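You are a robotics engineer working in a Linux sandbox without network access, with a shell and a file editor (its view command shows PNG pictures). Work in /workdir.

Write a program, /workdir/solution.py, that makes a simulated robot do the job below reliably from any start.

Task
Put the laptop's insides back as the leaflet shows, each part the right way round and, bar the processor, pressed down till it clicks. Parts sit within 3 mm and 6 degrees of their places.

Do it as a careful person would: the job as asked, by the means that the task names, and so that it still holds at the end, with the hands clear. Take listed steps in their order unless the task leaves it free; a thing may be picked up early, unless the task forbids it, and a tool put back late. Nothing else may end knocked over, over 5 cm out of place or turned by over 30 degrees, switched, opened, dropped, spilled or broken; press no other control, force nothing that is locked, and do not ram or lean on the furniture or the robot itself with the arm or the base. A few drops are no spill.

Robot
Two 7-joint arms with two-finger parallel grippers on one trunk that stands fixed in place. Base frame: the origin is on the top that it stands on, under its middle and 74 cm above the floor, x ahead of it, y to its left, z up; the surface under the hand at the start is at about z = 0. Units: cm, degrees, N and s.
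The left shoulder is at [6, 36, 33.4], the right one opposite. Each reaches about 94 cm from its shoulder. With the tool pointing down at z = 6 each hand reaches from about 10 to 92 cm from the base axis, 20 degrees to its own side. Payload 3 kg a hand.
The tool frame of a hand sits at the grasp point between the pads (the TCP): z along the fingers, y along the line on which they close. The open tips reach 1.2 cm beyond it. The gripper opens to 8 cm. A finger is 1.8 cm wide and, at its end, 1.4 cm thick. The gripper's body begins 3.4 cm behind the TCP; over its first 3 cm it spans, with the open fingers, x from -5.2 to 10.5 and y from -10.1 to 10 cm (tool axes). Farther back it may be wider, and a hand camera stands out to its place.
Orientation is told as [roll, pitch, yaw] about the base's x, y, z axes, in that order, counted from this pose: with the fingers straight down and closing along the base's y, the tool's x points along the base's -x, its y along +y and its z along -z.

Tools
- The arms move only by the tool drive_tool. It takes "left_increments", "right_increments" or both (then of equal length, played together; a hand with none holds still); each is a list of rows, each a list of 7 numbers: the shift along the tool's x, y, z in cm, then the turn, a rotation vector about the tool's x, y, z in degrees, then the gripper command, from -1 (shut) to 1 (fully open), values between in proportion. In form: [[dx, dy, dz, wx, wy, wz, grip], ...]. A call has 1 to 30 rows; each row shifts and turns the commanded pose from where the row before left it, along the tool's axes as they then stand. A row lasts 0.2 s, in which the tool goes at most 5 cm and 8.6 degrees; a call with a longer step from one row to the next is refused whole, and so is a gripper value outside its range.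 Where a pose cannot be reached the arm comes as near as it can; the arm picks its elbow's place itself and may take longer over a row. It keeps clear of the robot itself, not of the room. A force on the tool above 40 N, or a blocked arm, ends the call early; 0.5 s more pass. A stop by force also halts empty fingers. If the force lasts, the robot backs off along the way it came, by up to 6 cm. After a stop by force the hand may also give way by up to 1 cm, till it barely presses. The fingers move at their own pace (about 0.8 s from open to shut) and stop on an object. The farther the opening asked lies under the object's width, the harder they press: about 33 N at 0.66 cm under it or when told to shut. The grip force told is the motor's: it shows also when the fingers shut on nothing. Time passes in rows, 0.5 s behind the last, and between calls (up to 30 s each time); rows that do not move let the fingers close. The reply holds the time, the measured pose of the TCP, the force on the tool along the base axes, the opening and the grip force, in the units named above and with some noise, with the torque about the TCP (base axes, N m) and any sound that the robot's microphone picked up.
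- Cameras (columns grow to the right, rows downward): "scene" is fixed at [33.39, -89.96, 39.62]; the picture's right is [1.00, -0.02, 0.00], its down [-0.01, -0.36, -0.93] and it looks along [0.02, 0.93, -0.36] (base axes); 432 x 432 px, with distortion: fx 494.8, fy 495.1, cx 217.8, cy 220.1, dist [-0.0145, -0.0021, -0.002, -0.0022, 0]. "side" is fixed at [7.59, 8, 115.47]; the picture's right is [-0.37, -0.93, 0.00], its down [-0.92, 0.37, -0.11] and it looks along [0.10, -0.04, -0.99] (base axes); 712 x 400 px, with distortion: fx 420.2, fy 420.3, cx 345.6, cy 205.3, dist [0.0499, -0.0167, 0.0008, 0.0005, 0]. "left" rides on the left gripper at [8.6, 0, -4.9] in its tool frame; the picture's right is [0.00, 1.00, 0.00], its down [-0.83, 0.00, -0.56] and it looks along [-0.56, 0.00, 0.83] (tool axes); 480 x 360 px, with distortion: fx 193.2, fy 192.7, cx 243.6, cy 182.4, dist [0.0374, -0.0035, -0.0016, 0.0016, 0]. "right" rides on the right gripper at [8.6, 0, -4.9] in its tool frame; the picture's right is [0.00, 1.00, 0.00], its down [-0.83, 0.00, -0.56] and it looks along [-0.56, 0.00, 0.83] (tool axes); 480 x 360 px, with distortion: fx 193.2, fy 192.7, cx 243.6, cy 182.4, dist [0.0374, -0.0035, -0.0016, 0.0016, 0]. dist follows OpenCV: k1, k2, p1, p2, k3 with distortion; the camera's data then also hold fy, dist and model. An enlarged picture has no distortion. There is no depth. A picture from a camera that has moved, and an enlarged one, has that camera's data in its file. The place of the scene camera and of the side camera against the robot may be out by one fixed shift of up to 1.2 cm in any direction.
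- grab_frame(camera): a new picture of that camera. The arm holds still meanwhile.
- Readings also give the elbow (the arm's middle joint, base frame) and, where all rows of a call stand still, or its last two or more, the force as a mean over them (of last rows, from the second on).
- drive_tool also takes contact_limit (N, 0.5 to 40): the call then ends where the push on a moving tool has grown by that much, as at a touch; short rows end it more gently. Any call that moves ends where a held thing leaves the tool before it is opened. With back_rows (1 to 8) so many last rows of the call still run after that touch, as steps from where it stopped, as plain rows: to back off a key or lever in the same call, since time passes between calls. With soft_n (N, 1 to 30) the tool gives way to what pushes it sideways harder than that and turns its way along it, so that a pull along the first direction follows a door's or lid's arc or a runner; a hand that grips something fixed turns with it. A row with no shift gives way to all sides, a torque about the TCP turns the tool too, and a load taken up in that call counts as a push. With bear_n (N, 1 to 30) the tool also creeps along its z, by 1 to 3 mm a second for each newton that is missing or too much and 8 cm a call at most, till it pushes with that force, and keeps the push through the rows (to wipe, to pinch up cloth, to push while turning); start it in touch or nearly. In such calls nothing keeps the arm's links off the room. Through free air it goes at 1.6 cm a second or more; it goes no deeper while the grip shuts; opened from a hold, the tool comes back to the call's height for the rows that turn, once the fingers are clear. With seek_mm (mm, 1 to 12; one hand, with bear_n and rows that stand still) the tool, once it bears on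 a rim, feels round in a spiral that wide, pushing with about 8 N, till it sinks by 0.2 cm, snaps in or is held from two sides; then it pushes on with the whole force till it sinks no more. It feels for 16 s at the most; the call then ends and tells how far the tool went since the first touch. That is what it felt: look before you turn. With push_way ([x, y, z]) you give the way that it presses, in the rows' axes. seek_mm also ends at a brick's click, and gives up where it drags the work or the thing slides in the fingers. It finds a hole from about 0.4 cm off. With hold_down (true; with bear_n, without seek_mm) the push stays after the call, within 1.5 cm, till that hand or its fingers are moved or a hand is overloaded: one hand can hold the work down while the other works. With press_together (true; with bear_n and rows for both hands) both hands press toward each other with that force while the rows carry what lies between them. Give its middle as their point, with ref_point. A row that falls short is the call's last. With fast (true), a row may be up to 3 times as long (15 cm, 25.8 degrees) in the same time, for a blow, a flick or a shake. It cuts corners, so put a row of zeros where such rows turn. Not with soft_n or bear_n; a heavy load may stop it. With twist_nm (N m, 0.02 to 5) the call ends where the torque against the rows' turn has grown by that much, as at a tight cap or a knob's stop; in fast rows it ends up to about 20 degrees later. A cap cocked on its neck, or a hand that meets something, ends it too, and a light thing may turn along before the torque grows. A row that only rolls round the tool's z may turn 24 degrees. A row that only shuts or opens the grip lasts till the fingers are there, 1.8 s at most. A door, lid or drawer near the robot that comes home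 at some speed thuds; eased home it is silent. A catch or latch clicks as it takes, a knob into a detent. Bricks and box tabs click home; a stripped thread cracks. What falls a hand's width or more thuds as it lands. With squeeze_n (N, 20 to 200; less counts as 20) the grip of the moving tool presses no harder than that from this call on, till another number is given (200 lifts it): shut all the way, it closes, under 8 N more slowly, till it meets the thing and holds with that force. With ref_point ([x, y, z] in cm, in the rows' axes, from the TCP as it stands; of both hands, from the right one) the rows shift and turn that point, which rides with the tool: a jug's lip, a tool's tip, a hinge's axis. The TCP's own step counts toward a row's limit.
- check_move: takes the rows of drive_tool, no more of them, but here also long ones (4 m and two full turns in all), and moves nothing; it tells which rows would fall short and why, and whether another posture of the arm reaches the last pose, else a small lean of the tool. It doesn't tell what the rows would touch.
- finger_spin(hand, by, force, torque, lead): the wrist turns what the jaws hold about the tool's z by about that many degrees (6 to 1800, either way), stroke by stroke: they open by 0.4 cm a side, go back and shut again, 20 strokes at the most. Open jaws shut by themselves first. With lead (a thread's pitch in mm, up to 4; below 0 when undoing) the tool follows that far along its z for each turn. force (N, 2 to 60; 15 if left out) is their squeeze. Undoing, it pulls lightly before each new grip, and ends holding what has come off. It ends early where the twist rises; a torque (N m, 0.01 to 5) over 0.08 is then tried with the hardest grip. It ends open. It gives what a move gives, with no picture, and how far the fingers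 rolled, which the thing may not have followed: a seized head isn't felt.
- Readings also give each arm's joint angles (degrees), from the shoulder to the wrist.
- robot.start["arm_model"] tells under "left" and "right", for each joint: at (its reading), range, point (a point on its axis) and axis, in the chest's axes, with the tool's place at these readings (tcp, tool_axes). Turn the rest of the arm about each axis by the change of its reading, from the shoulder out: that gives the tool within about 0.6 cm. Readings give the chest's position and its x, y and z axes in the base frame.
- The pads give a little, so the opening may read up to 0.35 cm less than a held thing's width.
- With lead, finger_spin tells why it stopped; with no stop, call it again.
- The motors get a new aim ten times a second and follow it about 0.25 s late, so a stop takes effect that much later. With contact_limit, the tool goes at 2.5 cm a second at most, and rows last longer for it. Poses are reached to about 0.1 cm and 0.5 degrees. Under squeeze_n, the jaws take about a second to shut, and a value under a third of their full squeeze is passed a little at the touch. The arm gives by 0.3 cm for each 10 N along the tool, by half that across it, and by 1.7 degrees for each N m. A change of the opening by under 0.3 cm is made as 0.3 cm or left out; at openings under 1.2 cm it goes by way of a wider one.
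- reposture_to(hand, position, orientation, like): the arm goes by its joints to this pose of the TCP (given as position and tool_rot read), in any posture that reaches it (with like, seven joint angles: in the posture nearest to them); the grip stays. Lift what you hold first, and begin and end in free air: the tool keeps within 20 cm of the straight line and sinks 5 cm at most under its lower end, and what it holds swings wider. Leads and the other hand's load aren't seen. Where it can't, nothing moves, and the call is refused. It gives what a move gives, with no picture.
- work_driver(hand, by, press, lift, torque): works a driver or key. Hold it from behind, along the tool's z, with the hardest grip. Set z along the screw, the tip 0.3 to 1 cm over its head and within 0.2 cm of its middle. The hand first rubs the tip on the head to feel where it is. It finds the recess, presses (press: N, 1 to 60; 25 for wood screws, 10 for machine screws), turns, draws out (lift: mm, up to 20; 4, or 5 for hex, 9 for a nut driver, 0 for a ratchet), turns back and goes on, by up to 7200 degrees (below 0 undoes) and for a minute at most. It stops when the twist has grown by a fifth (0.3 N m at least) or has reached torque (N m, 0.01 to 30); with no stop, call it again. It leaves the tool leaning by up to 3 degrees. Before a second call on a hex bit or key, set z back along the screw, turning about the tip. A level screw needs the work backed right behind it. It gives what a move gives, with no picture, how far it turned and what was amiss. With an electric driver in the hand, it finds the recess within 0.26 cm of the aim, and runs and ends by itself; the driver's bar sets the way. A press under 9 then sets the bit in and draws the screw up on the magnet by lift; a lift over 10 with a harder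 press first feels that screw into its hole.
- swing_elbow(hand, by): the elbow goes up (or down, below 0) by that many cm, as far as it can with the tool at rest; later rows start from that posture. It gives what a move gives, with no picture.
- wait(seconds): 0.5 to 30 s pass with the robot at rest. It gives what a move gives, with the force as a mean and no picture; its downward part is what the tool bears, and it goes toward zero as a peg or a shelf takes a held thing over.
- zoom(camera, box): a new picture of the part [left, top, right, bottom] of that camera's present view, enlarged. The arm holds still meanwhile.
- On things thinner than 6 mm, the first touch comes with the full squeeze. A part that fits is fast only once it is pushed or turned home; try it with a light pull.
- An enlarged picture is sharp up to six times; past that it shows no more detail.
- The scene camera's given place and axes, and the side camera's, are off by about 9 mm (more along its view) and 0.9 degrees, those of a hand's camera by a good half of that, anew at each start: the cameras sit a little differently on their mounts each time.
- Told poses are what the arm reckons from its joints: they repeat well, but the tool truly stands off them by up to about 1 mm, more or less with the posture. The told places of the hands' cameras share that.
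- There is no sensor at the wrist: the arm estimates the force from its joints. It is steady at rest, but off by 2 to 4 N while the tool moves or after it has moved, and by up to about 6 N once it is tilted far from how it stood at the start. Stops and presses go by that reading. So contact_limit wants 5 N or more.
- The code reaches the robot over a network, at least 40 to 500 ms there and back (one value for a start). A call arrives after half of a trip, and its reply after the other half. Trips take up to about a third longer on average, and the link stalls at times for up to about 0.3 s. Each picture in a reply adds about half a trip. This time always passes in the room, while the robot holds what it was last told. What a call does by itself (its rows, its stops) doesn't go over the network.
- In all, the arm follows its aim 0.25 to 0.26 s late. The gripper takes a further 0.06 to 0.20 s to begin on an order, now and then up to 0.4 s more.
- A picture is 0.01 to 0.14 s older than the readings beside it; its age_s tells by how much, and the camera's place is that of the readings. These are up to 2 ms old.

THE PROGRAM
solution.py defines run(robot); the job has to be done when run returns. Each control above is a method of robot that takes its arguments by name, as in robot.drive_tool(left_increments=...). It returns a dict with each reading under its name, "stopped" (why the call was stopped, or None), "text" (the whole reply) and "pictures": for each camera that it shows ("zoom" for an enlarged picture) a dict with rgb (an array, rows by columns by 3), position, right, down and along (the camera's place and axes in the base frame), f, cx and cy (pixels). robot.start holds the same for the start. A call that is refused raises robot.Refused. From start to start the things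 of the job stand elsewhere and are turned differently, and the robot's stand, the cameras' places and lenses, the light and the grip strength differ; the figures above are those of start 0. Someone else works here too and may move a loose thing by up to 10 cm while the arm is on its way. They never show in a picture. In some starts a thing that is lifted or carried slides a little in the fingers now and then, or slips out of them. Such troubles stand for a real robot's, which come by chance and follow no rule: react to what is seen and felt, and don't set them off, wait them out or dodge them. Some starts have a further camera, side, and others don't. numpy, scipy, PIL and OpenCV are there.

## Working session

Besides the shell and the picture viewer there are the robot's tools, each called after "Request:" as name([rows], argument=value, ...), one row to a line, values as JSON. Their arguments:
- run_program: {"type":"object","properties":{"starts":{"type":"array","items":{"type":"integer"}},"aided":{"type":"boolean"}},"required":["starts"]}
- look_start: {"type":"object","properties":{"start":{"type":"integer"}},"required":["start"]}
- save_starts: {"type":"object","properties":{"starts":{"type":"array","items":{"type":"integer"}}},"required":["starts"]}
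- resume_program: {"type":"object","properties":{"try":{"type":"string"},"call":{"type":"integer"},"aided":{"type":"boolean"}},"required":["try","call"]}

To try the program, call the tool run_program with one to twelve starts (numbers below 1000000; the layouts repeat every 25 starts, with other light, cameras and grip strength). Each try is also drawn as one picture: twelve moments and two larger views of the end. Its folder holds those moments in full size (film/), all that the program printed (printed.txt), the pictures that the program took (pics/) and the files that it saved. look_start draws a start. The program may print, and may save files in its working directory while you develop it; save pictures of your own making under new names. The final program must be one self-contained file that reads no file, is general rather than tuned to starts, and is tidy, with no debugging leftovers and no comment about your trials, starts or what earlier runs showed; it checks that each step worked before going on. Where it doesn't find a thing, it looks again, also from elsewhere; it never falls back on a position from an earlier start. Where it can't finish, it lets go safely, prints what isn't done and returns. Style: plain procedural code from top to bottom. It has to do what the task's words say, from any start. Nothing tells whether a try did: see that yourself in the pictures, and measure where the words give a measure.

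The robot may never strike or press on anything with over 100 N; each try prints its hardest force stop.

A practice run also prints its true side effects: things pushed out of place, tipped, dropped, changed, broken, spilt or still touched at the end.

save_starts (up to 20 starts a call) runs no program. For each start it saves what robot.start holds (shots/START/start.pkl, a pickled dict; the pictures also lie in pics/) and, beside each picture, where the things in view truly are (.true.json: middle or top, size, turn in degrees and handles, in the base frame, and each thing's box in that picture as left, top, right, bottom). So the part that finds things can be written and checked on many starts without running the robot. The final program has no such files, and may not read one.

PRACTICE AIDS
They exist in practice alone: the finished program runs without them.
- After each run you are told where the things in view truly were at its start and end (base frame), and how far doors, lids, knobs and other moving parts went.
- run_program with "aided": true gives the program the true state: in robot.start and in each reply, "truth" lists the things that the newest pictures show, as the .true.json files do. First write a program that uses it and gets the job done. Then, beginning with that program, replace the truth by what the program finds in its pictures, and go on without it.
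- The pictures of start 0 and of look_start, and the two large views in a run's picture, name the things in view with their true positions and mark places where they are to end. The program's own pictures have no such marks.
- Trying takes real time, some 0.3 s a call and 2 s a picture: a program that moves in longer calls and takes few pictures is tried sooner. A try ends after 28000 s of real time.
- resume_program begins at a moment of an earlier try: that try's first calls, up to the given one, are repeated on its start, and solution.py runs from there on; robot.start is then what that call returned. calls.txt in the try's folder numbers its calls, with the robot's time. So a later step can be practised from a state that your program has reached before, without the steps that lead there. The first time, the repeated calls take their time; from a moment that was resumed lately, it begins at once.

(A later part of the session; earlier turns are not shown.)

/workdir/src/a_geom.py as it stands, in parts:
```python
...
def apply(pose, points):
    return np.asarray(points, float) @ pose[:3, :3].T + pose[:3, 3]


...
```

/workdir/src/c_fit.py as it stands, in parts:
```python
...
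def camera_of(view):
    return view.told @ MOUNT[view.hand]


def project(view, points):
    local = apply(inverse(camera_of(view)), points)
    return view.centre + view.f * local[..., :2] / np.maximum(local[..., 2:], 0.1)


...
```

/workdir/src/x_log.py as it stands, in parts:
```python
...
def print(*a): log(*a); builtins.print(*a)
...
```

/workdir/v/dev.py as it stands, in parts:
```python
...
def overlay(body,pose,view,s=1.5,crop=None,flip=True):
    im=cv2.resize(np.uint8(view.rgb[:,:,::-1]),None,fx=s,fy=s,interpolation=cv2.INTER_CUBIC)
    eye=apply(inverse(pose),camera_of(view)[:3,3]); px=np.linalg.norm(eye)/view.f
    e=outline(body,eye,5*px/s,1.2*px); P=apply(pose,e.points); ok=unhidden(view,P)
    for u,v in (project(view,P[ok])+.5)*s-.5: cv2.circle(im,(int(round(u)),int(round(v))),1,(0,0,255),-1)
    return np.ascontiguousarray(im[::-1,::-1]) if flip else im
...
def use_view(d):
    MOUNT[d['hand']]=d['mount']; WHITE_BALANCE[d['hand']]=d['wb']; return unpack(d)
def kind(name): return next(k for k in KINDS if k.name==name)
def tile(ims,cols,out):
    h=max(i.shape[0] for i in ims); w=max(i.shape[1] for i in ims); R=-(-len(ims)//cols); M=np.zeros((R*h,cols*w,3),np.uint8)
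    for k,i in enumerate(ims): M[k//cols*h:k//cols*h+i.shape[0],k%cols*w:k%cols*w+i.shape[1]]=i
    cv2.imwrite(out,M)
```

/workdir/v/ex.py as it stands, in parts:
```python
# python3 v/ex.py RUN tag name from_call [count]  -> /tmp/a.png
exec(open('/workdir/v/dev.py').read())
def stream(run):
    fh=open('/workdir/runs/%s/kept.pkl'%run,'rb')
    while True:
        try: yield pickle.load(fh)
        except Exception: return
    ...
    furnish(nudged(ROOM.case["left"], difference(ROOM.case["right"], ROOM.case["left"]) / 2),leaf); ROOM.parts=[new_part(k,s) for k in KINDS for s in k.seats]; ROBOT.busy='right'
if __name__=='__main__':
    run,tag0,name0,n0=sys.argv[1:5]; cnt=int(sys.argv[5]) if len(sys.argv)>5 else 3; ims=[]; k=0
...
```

```bash
cd /workdir; awk '/POWER JACK/{c++} c>=1' runs/032_start110/log.txt | grep -v "^      [a-z]" | cut -c1-170 | head -40; echo; awk '/POWER JACK/{c++} c>=1' runs/032_start123/log.txt | grep -v "^      [a-z]"| cut -c1-170 | head -36
```

```text
POWER JACK [615 974s]
   recognise [623 985s] 2 views cpu 2 [31.36 22.75  0.82] yaw -97 tilt 94
  examine [623 985s] power jack left True [31.28 22.16  0.8 ] yaw -98 tilt 90 ev 0.48 
  plan [623 985s] power jack left ASIDE [46.23 43.96  0.49] yaw 180 tilt 21 w 1.40 [-0.8  0.   0.6] pitch -24 depth 0.54 drop 0.00 spread 0.7 cost 4.3
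   hold [633 1006s] w 1.27 [ 0.17 -0.01  0.18] [-0.02  6.62 -0.02] 0.36
   hold [637 1016s] w 1.27 [ 0.03 -0.    0.03] [-0.02  0.33 -0.  ] 0.30
   release [641 1022s] [ 0.07  0.02  0.22 -0.3   0.25  0.12] [0.6, 0.0, 1.2]
   recognise [649 1029s] 2 views cpu 1 [47.73 46.91  0.67] yaw 89 tilt 95
  examine [649 1029s] power jack left False False False 
   recognise [652 1033s] 1 views cpu 1 
   recognise [658 1042s] 2 views cpu 2 None
  examine [658 1042s] power jack left False False False 
   recognise [714 1110s] 18 views cpu 9 
   recognise [770 1189s] 18 views cpu 9 
   recognise [826 1265s] 18 views cpu 8 
   TROUBLE [826 1265s] the power jack was not found
   recognise [882 1339s] 18 views cpu 11 
   recognise [938 1422s] 18 views cpu 14 
   recognise [946 1446s] 2 views cpu 2 [48.74 47.65  0.24] yaw 89 tilt 26
  examine [946 1446s] power jack left False False False 
     stretch [946 1446s] left [80.2, -30.9, -111.1, 166.4, 16.7, -2.1, 79.5]
   recognise [1005 1523s] 18 views cpu 10 
   TROUBLE [1005 1523s] the power jack was not found
   recognise [1061 1597s] 18 views cpu 14 
   recognise [1117 1680s] 18 views cpu 14 
     stretch [1117 1680s] right [97.1, -30.9, -109.8, 107.6, -12.9, 86.5, 39.0]
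   recognise [1176 1770s] 18 views cpu 9 
   TROUBLE [1176 1770s] the power jack was not found
   recognise [1232 1848s] 18 views cpu 9 
   recognise [1288 1925s] 18 views cpu 9 
   recognise [1344 1998s] 18 views cpu 10 
   recognise [1350 2013s] 2 views cpu 2 None
  examine [1350 2013s] power jack right False False False 
   TROUBLE [1350 2013s] the power jack was not found
   recognise [1406 2081s] 18 views cpu 13 
   recognise [1462 2164s] 18 views cpu 11 
   recognise [1518 2243s] 18 views cpu 11 
   TROUBLE [1518 2243s] the power jack was not found
   recognise [1574 2324s] 18 views cpu 10 
   recognise [1630 2402s] 18 views cpu 9 

POWER JACK [569 676s]
   recognise [575 683s] 2 views cpu 0 [ 51.82 -11.84  -0.14] yaw 41 tilt 0
  examine [575 683s] power jack right True [ 51.83 -11.84   0.47] yaw 41 tilt 0 ev 0.69 
  slideplan [575 683s] power jack ('right', array([-1.5, -2.6,  0. ]))
   touch [575 683s] right [ 51.29 -12.04   2.4 ] yaw 20 tilt 8
   touched [579 696s] [ 0.04 -0.    0.15] [-0.4, 1.5, 0.5]
  examine [587 702s] power jack right True [ 50.54 -14.12   0.61] yaw 42 tilt 0 ev 0.71 
  plan [587 702s] power jack left SEAT w 1.40 [0.  0.  1.2] pitch 35 depth 0.70 drop 0.00 spread 0.7 cost 5.2
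   hold [598 719s] w 1.31 [0.03 0.04 0.03] [-0.08 -0.18 -0.02] 0.71
     check row 9: the arm is stretched; short by 0.7 cm and 8.0 degrees; another posture of the arm reaches the last pose
     check row 9: the arm is stretched; short by 0.7 cm and 8.0 degrees; another posture of the arm reaches the last pose
     check row 11: the arm is stretched; short by 0.3 cm and 4.0 degrees; another posture of the arm reaches the last pos
     HEARD [603 725s] drive_tool heard: thud
     STOPPED [603 725s] drive_tool stopped in row 23 (left hand): the held thing left the tool; the commanded pose is now the measured one
   TROUBLE [603 725s] the left hand did not get to [ 42. -30.   6.]: stopped in row 23 (left hand): the held thing left the tool; the commanded pose is now the measured o
   release [603 725s] [   0.68    7.87   13.59   -0.16    0.03 -112.71] [3.1, 2.7, 1.1]
   recognise [613 737s] 2 views cpu 2 None
  examine [613 737s] power jack right False False False 
   recognise [616 741s] 1 views cpu 2 
   recognise [672 792s] 18 views cpu 10 
     stretch [672 792s] left [102.7, -24.5, -108.4, 114.4, -0.3, 74.4, 55.8]
   recognise [681 816s] 2 views cpu 2 None
  examine [681 816s] power jack left False False False 
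   recognise [737 866s] 18 views cpu 10 
   recognise [793 923s] 18 views cpu 8 
   TROUBLE [793 923s] the power jack was not found
   recognise [849 986s] 18 views cpu 9 
     stretch [885 1025s] right [-21.8, 12.4, 36.5, 113.2, 14.7, 75.8, 44.5]
   recognise [908 1053s] 18 views cpu 8 
   recognise [964 1108s] 18 views cpu 9 
   TROUBLE [964 1108s] the power jack was not found
   recognise [1020 1173s] 18 views cpu 9 
   recognise [1076 1232s] 18 views cpu 11 
   recognise [1132 1289s] 18 views cpu 11 
   TROUBLE [1132 1289s] the power jack was not found
     stretch [1164 1334s] right [58.3, -31.9, 14.0, 155.3, 5.0, 84.1, -5.8]
```

```bash
cd /workdir; export OMP_NUM_THREADS=1 OPENBLAS_NUM_THREADS=1; cat > /tmp/j1.py <<'E'
exec(open('/workdir/v/ex.py').read().split("if __name__")[0])
ims=[]
for run,P,ns in (('032_start110',[31.3,22.3,0.8],(623,)),('032_start110',[47,44,0.8],(649,658,946)),('032_start123',[38.6,-21.9,3.2],(613,681))):
    for tag,name,n,pose,views in stream(run):
        if n>max(ns): break
        if tag=='examine' and n in ns:
            for d in views:
                v=use_view(d); u=project(v,np.array(P)); w=int(4.5*v.f/np.linalg.norm(camera_of(v)[:3,3]-P))
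                im=cv2.getRectSubPix(v.rgb,(w,w),tuple(map(float,u)))[::-1,::-1,::-1]
                im=cv2.resize(im,(250,250),interpolation=cv2.INTER_CUBIC); cv2.putText(im,'%d'%n,(5,20),0,0.7,(0,0,255),2); ims.append(im)
tile(ims,6,'/tmp/a.png')
E
python3 /tmp/j1.py
```

```text
(no output)
```

View /tmp/a.png

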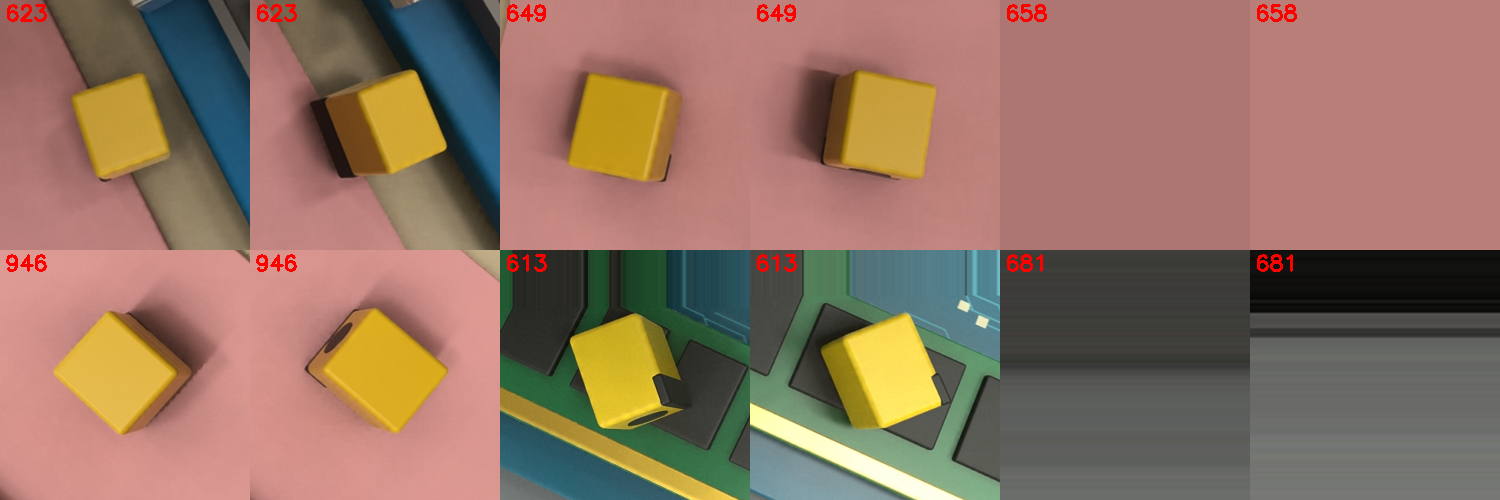

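```bash
cd /workdir; for r in 117 124; do grep -B7 -A9 "heard: pop" runs/032_start$r/log.txt | cut -c1-165; grep "^inspect" runs/032_start$r/log.txt | awk '{printf "%s; ", $0}' | sed -E 's/inspect //g; s/ +/ /g'; echo; echo; done; grep -v "^      [a-z]" runs/032_start112/log.txt | grep -v "^     \[" | cut -c1-150 | sed -n 4,32p
```

```text
SPEAKER [835 1153s]
  examine [841 1158s] speaker right True [ 40.68 -44.4    0.78] yaw 89 tilt 0 ev 0.71 
  plan [841 1158s] speaker right SEAT w 1.72 [ 0.  -0.5  1.1] pitch 24 depth 0.36 drop 0.18 spread 0.9 cost 3.7
   hold [850 1168s] w 1.69 [ 0.    0.02 -0.  ] [ 0.1   0.8  -0.15] 0.66
   hold [853 1171s] w 1.69 [-0.   -0.07  0.01] [ 0.02 -0.27 -0.02] 0.71
   seat [-0.05  0.03 -0.   -0.   -0.    0.02]
   release [858 1176s] [-0.04 -0.02  0.23  0.32  0.01  0.16] [-2.5, 0.7, -1.7]
     HEARD [860 1179s] drive_tool heard: pop
  examine [866 1182s] speaker right True [ 29.67 -30.31   2.02] yaw 90 tilt 2 ev 0.62 [-0.06  0.06  0.18  2.11 -0.04 -0.08]
   touch [866 1182s] right [ 29.54 -30.35   3.82] yaw 0 tilt 24
   touched [870 1188s] [ 0.13 -0.02  0.26] [-0.1, 2.1, 2.2]
     HEARD [871 1190s] drive_tool heard: snap
   bear [871 1190s] 12 {'soft_n': 3} [-0.01  0.   -0.13] [-3.1, 1.1, 16.4]
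inspect main board True [-0.01 -0.06  0.02  0.04  0.54 -0.01]
inspect processor True [-0.11  0.09  0.01  0.14 -0.06 -0.37]
inspect cooling fan True [ 0.   -0.01  0.09  0.53 -0.37 -0.05]
inspect heat sink True [-0.06 -0.08  0.16  0.21 -0.1  -0.02]
main board True [-0.01 -0.06 0.02 0.04 0.54 -0.01]; processor True [-0.11 0.09 0.01 0.14 -0.06 -0.37]; cooling fan True [ 0. -0.01 0.09 0.53 -0.37 -0.05]; heat sink True [-0.06 -0.08 0.16 0.21 -0.1 -0.02]; coin cell True [-0.04 -0.09 0.11 -0.63 -0.05 -0.04]; radio card True [-0.02 -0.08 -0.03 0.47 -0.01 0.08]; memory stick True [-0.06 -0.06 -0.06 0.01 -0.52 0.05]; memory stick True [-0.05 -0.06 -0.07 0.27 0.17 -0.25]; lid hinge True [ 0.03 -0.01 0.06 -0.18 -0.45 0.11]; lid hinge True [ 0. -0.06 0.07 -0.08 -0.03 -0.14]; port board True [-0.04 -0.05 0.07 -0.08 -0.02 -0.14]; power jack True [-0. -0.04 0.05 0.13 0.01 -0.09]; flat battery True [-0.03 -0. 0.15 0.27 0.05 -0.41]; hard drive True [-0.02 -0.05 0.03 -0.21 0.07 -0.08]; speaker True [-0.01 -0.01 0.04 -0.09 -0.03 0.03]; speaker True [-0.02 -0.02 0.08 -0.25 -0.61 -0.15]; 

   bear [401 608s] 7 {'seek_mm': 2} [-0.35  0.01 -0.86] [0.6, -0.8, 1.5]
   release [401 608s] [-0.25  0.06  0.17  0.68 -0.13 -0.23] [0.6, -0.8, 1.5]
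  examine [409 615s] heat sink right True [42.88 -8.63  2.6 ] yaw -91 tilt 3 ev 0.54 [-0.04 -0.03  0.34 -1.54 -1.9  -0.6 ]
  plan [409 615s] heat sink right SEAT w 2.55 [0.   0.   1.12] pitch 0 depth 0.73 drop 0.00 spread 0.9 cost 0.1
   hold [418 627s] w 2.52 [ 0.01 -0.01  0.01] [-0.1   0.13 -0.62] 0.52
   hold [421 628s] w 2.52 [ 0.   -0.01 -0.01] [-0.16 -0.   -0.11] 0.47
   seat [-0.05  0.05  0.01 -0.   -0.   -0.07]
     HEARD [427 650s] drive_tool heard: pop
   bear [427 650s] 7 {'seek_mm': 2} [ 0.06 -0.02 -0.1 ] [-4.7, 4.3, 4.9]
   release [427 650s] [ 0.1  -0.08  0.27 -0.18 -1.12  0.34] [-4.7, 4.3, 4.9]
  examine [435 658s] heat sink right True [42.89 -8.67  2.57] yaw -90 tilt 2 ev 0.58 [ 0.02 -0.07  0.25 -0.67 -1.74  0.07]
   touch [435 658s] right [ 42.86 -12.63   4.79] yaw -0 tilt 0
   touched [439 664s] [0.03 0.03 0.23] [1.2, -0.4, -0.4]
   bear [440 666s] 12 {'soft_n': 3} [ 0.03  0.04 -0.02] [-0.4, -0.2, 11.9]
     HEARD [441 668s] drive_tool heard: snap
   bear [441 668s] 20 {'soft_n': 3} [-0.03 -0.03 -0.12] [-3.4, -1.5, 21.8]
COIN CELL [442 669s]
main board True [ 0.01 -0.05 -0.02 -0.01 -0.35 0.3 ]; processor True [ 0. 0. 0. -0. 0. -0.]; cooling fan True [-0.01 0.01 0.09 0.16 -0.6 -0.06]; heat sink True [-0.05 -0.06 0.12 -0.42 -0.2 0.55]; coin cell True [-0.02 -0.06 0.08 -0.63 -0.61 -0.04]; radio card True [-0.01 -0.04 -0. 0.16 0.02 -0.01]; memory stick True [-0. -0.05 -0.08 -0.24 -0.55 0.12]; memory stick True [-0. -0.04 -0.08 -0.09 -0.1 0.03]; lid hinge True [-0.04 0.02 0.04 -0.29 -0.12 0.25]; lid hinge True [ 0.07 -0.04 0.06 -0.19 -0.54 0.11]; port board True [ 0.04 -0.05 0.08 -0.15 0.08 -0.11]; power jack True [ 0.04 -0.04 0.08 -0.17 0.15 -0.11]; flat battery True [ 0.04 -0.02 0.04 -0.25 -0.17 -0.03]; hard drive True [-0.02 -0.01 0.02 -0.03 -0.18 -0.05];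 speaker True [-0.02 0.01 0.02 0.03 -0.12 -0.06]; speaker True [ 0.04 -0.04 0.08 0.29 -0.1 0.12]; 

   recognise [117 118s] 18 views cpu 31 
  examine [123 152s] processor right True [ 29.83 -13.42   1.06] yaw 57 tilt 6 ev 0.60 
  sunken [123 152s] 24 [17.4 -6.5] yaw 60
  sunken [132 160s] 3 [17.45 -6.5 ] yaw 57
  stroke [132 160s] right step [0.8 0. ] tip [17.09 -6.4   1.24] yaw 90 pitch 8 cost 1.5
   touch [132 160s] right [ 29.94 -12.87   2.47] yaw 90 tilt 8
   touched [136 167s] [-0.01 -0.04  0.09] [-0.9, -2.1, 1.3]
     STOPPED [147 201s] wait stopped (right hand): the force on the tool passed its limit at 40 N (the readings are from after the stop); the commande
   stroked [148 203s] [1.14 0.  ]
  sunken [157 209s] 3 [18.34 -6.75] yaw 54
  stroke [157 209s] right step [0.5 0. ] tip [17.34 -6.75  1.42] yaw 90 pitch 22 cost 1.9
   touch [157 209s] right [ 29.59 -12.83   2.57] yaw 90 tilt 22
   touched [161 216s] [0.03 0.02 0.21] [-2.3, -1.6, -0.3]
   stroked [171 229s] [0.41 0.  ]
  sunken [180 235s] 3 [19.05 -7.1 ] yaw 54
MAIN BOARD [180 235s]
   recognise [188 248s] 2 views cpu 1 [46.66 28.44  1.32] yaw 96 tilt 2
  examine [188 248s] main board left True [46.67 28.4   2.19] yaw 96 tilt 3 ev 0.50 
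  plan [188 248s] main board left SEAT w 2.97 [-0.44  1.23  1.31] pitch 0 depth 1.01 drop 0.00 spread 0.9 cost 0.4
     STOPPED [196 262s] drive_tool stopped in row 3 (left hand): the force on the tool passed its limit at 40 N (the readings are from after the stop)
   TROUBLE [196 262s] the main board did not come up: stopped in row 3 (left hand): the force on the tool passed its limit at 40 N (the readings are f
   release [197 263s] [   5.49   25.91    0.04   -0.43    4.24 -174.33] [-1.1, -0.2, 4.1]
   recognise [205 272s] 2 views cpu 1 [46.66 28.44  1.3 ] yaw 96 tilt 3
  examine [205 272s] main board left True [46.67 28.4   2.18] yaw 96 tilt 3 ev 0.49 
  plan [205 272s] main board left SEAT w 2.97 [-0.44  1.23  1.31] pitch 12 depth 1.01 drop 0.00 spread 0.9 cost 0.6
     STOPPED [213 285s] drive_tool stopped in row 3 (left hand): the force on the tool passed its limit at 40 N (the readings are from after the stop)
   TROUBLE [213 285s] the main board did not come up: stopped in row 3 (left hand): the force on the tool passed its limit at 40 N (the readings are f
   release [214 286s] [   5.52   25.81   -0.08   -0.42    4.37 -174.09] [-2.1, -1.9, 0.5]
  examine [222 293s] main board left True [46.69 28.39  2.12] yaw 96 tilt 3 ev 0.51 
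```

```bash
cd /workdir; for r in runs/028_start{0,7} runs/031_start{6,13,22} runs/032_start{102,104,110,117,123,124}; do echo $r; awk '/^HEAT SINK/{p=1} /^COIN/{p=0} p' $r/log.txt | grep -E "plan|hold|seat|bear.*seek|release|pop|examine.*\] *$|TROUBLE" | grep -v "ev 0... $" | head -9 | cut -c1-140 | sed -E 's/ +/ /g; s/\[[0-9]+ [0-9]+s\]//; s/heat sink//; s/\{.*\}//; s/spread.*//' | grep -v "^ hold" ; done; grep -h "plan \[" runs/03[12]*/log.txt | grep SEAT | grep -v "drop 0.00" | awk '{print $4,$5}' | sed -E 's/ (left|right)//' | sort | uniq -c
```

```text
runs/028_start0
 plan   left SEAT w 1.44 [-8.88 -0.22 0.4 ] pitch 0 depth 0.38 drop 0.00 
 seat [-0.01 -0.06 0.01 -0.01 0. -0.08]
 bear  7  [-0.05 0.1 -0.67] [-0.3, -0.1, 2.6]
 release  [-0.04 0.1 0.16 -0.55 0.56 -0.36] [-0.3, -0.1, 2.6]
 examine   left True [42.75 11.38 2.37] yaw -90 tilt 2 ev 0.58 [-0.01 -0.01 0.25 -1.75 -0.15 -0.09]
runs/028_start7
 plan   left SEAT w 2.55 [0. 0. 1.12] pitch 0 depth 0.73 drop 0.00 
 seat [-0.02 -0.01 -0. 0. -0. 0.02]
 release  [ 0.04 -0.04 0.17 0.15 0.15 0.15] [-1.3, -0.6, 3.3]
 examine   left True [42.75 1.38 2.47] yaw -90 tilt 2 ev 0.52 [-0.03 -0.01 0.26 -1.74 -0.23 0. ]
runs/031_start6
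 plan   right SEAT w 2.55 [0. 0. 1.12] pitch 0 depth 0.73 drop 0.00 
 seat [-0.02 -0. -0. -0.01 -0.01 -0.02]
 release  [ 0.01 0.06 0.23 0.13 -0.04 0.01] [0.7, -1.4, 1.8]
 examine   right True [42.81 -8.59 2.57] yaw -91 tilt 1 ev 0.52 [-0.04 -0.07 0.27 -0.76 -0.16 -0.87]
runs/031_start13
 plan   left SEAT w 2.55 [0. 0. 1.12] pitch 0 depth 0.73 drop 0.00 
 TROUBLE  the  did not come up: stopped in row 4 (left hand): the force on the tool passed its limit at 40 N (the readi
 release  [-14.91 -11.64 1.09 -4.01 0.87 90.22] [-0.8, -0.1, -0.6]
 plan   left SEAT w 1.44 [-8.88 -0.22 0.4 ] pitch 0 depth 0.38 drop 0.00 
 seat [-0.1 -0.02 0.01 -0.01 0.01 -0.1 ]
 release  [-0.03 -0. 0.24 -0.14 0.12 -0.35] [-0.9, -0.8, 2.0]
 examine   left True [42.67 -8.74 2.55] yaw -90 tilt 1 ev 0.56 [-0.04 -0.07 0.26 -0.97 -0.14 -0.09]
runs/031_start22
 plan   right SEAT w 1.44 [-8.88 -0.22 0.4 ] pitch 12 depth 0.37 drop 0.00 
 seat [-0.05 0.01 -0. 0. 0. 0. ]
 release  [-0.01 0.02 0.15 0.22 0.06 -0.32] [0.5, 3.1, 3.3]
 examine   right True [42.78 -8.69 2.58] yaw -91 tilt 1 ev 0.48 [-0.08 -0.01 0.28 -0.91 -0.56 -0.71]
runs/032_start102
 plan   right SEAT w 2.55 [0. 0. 1.12] pitch 0 depth 0.73 drop 0.00 
 seat [-0.07 0.08 -0. -0.01 -0.01 -0.04]
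 HEARD  drive_tool heard: pop
 bear  7  [-0.03 -0.07 -0.65] [1.1, 0.6, 5.0]
 release  [-0.02 -0.04 0.38 -0.47 -0.36 1.62] [1.1, 0.6, 5.0]
 examine   right True [42.66 -8.59 2.66] yaw -89 tilt 3 ev 0.53 [-0.1 -0.01 0.38 -1.25 -2.32 1.22]
 plan   right SEAT w 2.55 [0. 0. 1.12] pitch 0 depth 0.73 drop 0.00 
runs/032_start104
 plan   right SEAT w 2.55 [0. 0. 1.12] pitch 0 depth 0.73 drop 0.00 
 seat [-0.01 0.01 0. -0. -0.01 -0.08]
 release  [-0.02 -0.07 0.23 0.17 0.17 -0.05] [-1.4, -1.0, -0.8]
 examine   right True [42.82 1.3 2.47] yaw -91 tilt 2 ev 0.52 [-0.04 -0.1 0.23 -1.47 -0.43 -1.08]
runs/032_start110
 plan   right SEAT w 2.55 [0. 0. 1.12] pitch 0 depth 0.73 drop 0.00 
 seat [-0.01 0.04 -0.01 -0. -0.01 -0.11]
 bear  7  [-0.02 -0.04 -0.37] [0.2, 0.1, -0.7]
 release  [ 0.03 -0.1 0.26 -0.11 0.22 2.15] [0.2, 0.1, -0.7]
 examine   right True [42.61 11.38 2.34] yaw -89 tilt 1 ev 0.41 [-0.12 0.1 0.05 -0.57 -0.94 1.43]
runs/032_start117
 plan   right SEAT w 1.44 [-8.88 -0.22 0.4 ] pitch 0 depth 0.36 drop 0.00 
 seat [-0.02 0.01 -0. -0. -0. -0.01]
 release  [0. 0.04 0.14 0.03 0.05 0.24] [-1.9, 1.9, -1.1]
 examine   right True [42.86 -8.78 2.52] yaw -91 tilt 1 ev 0.50 [-0.03 -0.11 0.26 -1.46 0.26 -0.6 ]
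runs/032_start123
 plan   left SEAT w 2.55 [0. 0. 1.12] pitch 35 depth 0.73 drop 0.00 
 seat [-0.04 -0.01 0. -0. -0. 0.04]
 release  [ 0.04 -0.04 0.18 -0.22 -0.24 0.01] [-1.2, 1.7, 1.2]
 examine   left True [42.82 -8.68 2.5 ] yaw -91 tilt 2 ev 0.58 [-0.01 -0.05 0.28 -1.73 0.05 -0.58]
runs/032_start124
 plan   right SEAT w 2.55 [ 0. -0.5 1.12] pitch -12 depth 0.40 drop 0.00 
 seat [ 0.07 -0.02 0.04 -0.01 -0. -0.06]
 bear  7  [-0.35 0.01 -0.86] [0.6, -0.8, 1.5]
 release  [-0.25 0.06 0.17 0.68 -0.13 -0.23] [0.6, -0.8, 1.5]
 examine   right True [42.88 -8.63 2.6 ] yaw -91 tilt 3 ev 0.54 [-0.04 -0.03 0.34 -1.54 -1.9 -0.6 ]
 plan   right SEAT w 2.55 [0. 0. 1.12] pitch 0 depth 0.73 drop 0.00 
      8 coin cell
      2 heat sink
      5 memory stick
      1 port board
      6 processor
      2 radio card
      1 speaker
```

```bash
cd /workdir; export OMP_NUM_THREADS=1 OPENBLAS_NUM_THREADS=1; cat > /tmp/j2.py <<'E'
exec(open('/workdir/v/ex.py').read().split("if __name__")[0])
ims=[]; k=kind('power jack')
for tag,name,n,pose,views in stream('032_start110'):
    if n>640: break
    if tag in('examine','hold') and name=='power jack':
        print(tag,n,pose[:3,:3])
        for d in views:
            v=use_view(d); P=apply(pose,k.middle); u=project(v,P); w=int(4.5*v.f/np.linalg.norm(camera_of(v)[:3,3]-P))
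            im=cv2.getRectSubPix(overlay(k.body,pose,v,1,flip=False),(w,w),tuple(map(float,u)))[::-1,::-1]
            im=cv2.resize(im,(300,300),interpolation=cv2.INTER_CUBIC); cv2.putText(im,'%d'%n,(5,20),0,0.7,(0,0,255),2); ims.append(im)
tile(ims,4,'/tmp/a.png')
E
python3 /tmp/j2.py
```

```text
examine 623 [[ 0.    0.99 -0.13]
 [ 0.   -0.13 -0.99]
 [-1.    0.   -0.  ]]
hold 633 [[-0.02  0.99 -0.13]
 [-0.11 -0.13 -0.98]
 [-0.99 -0.    0.12]]
hold 637 [[-0.94 -0.01 -0.35]
 [ 0.01 -1.    0.  ]
 [-0.35 -0.    0.94]]
```

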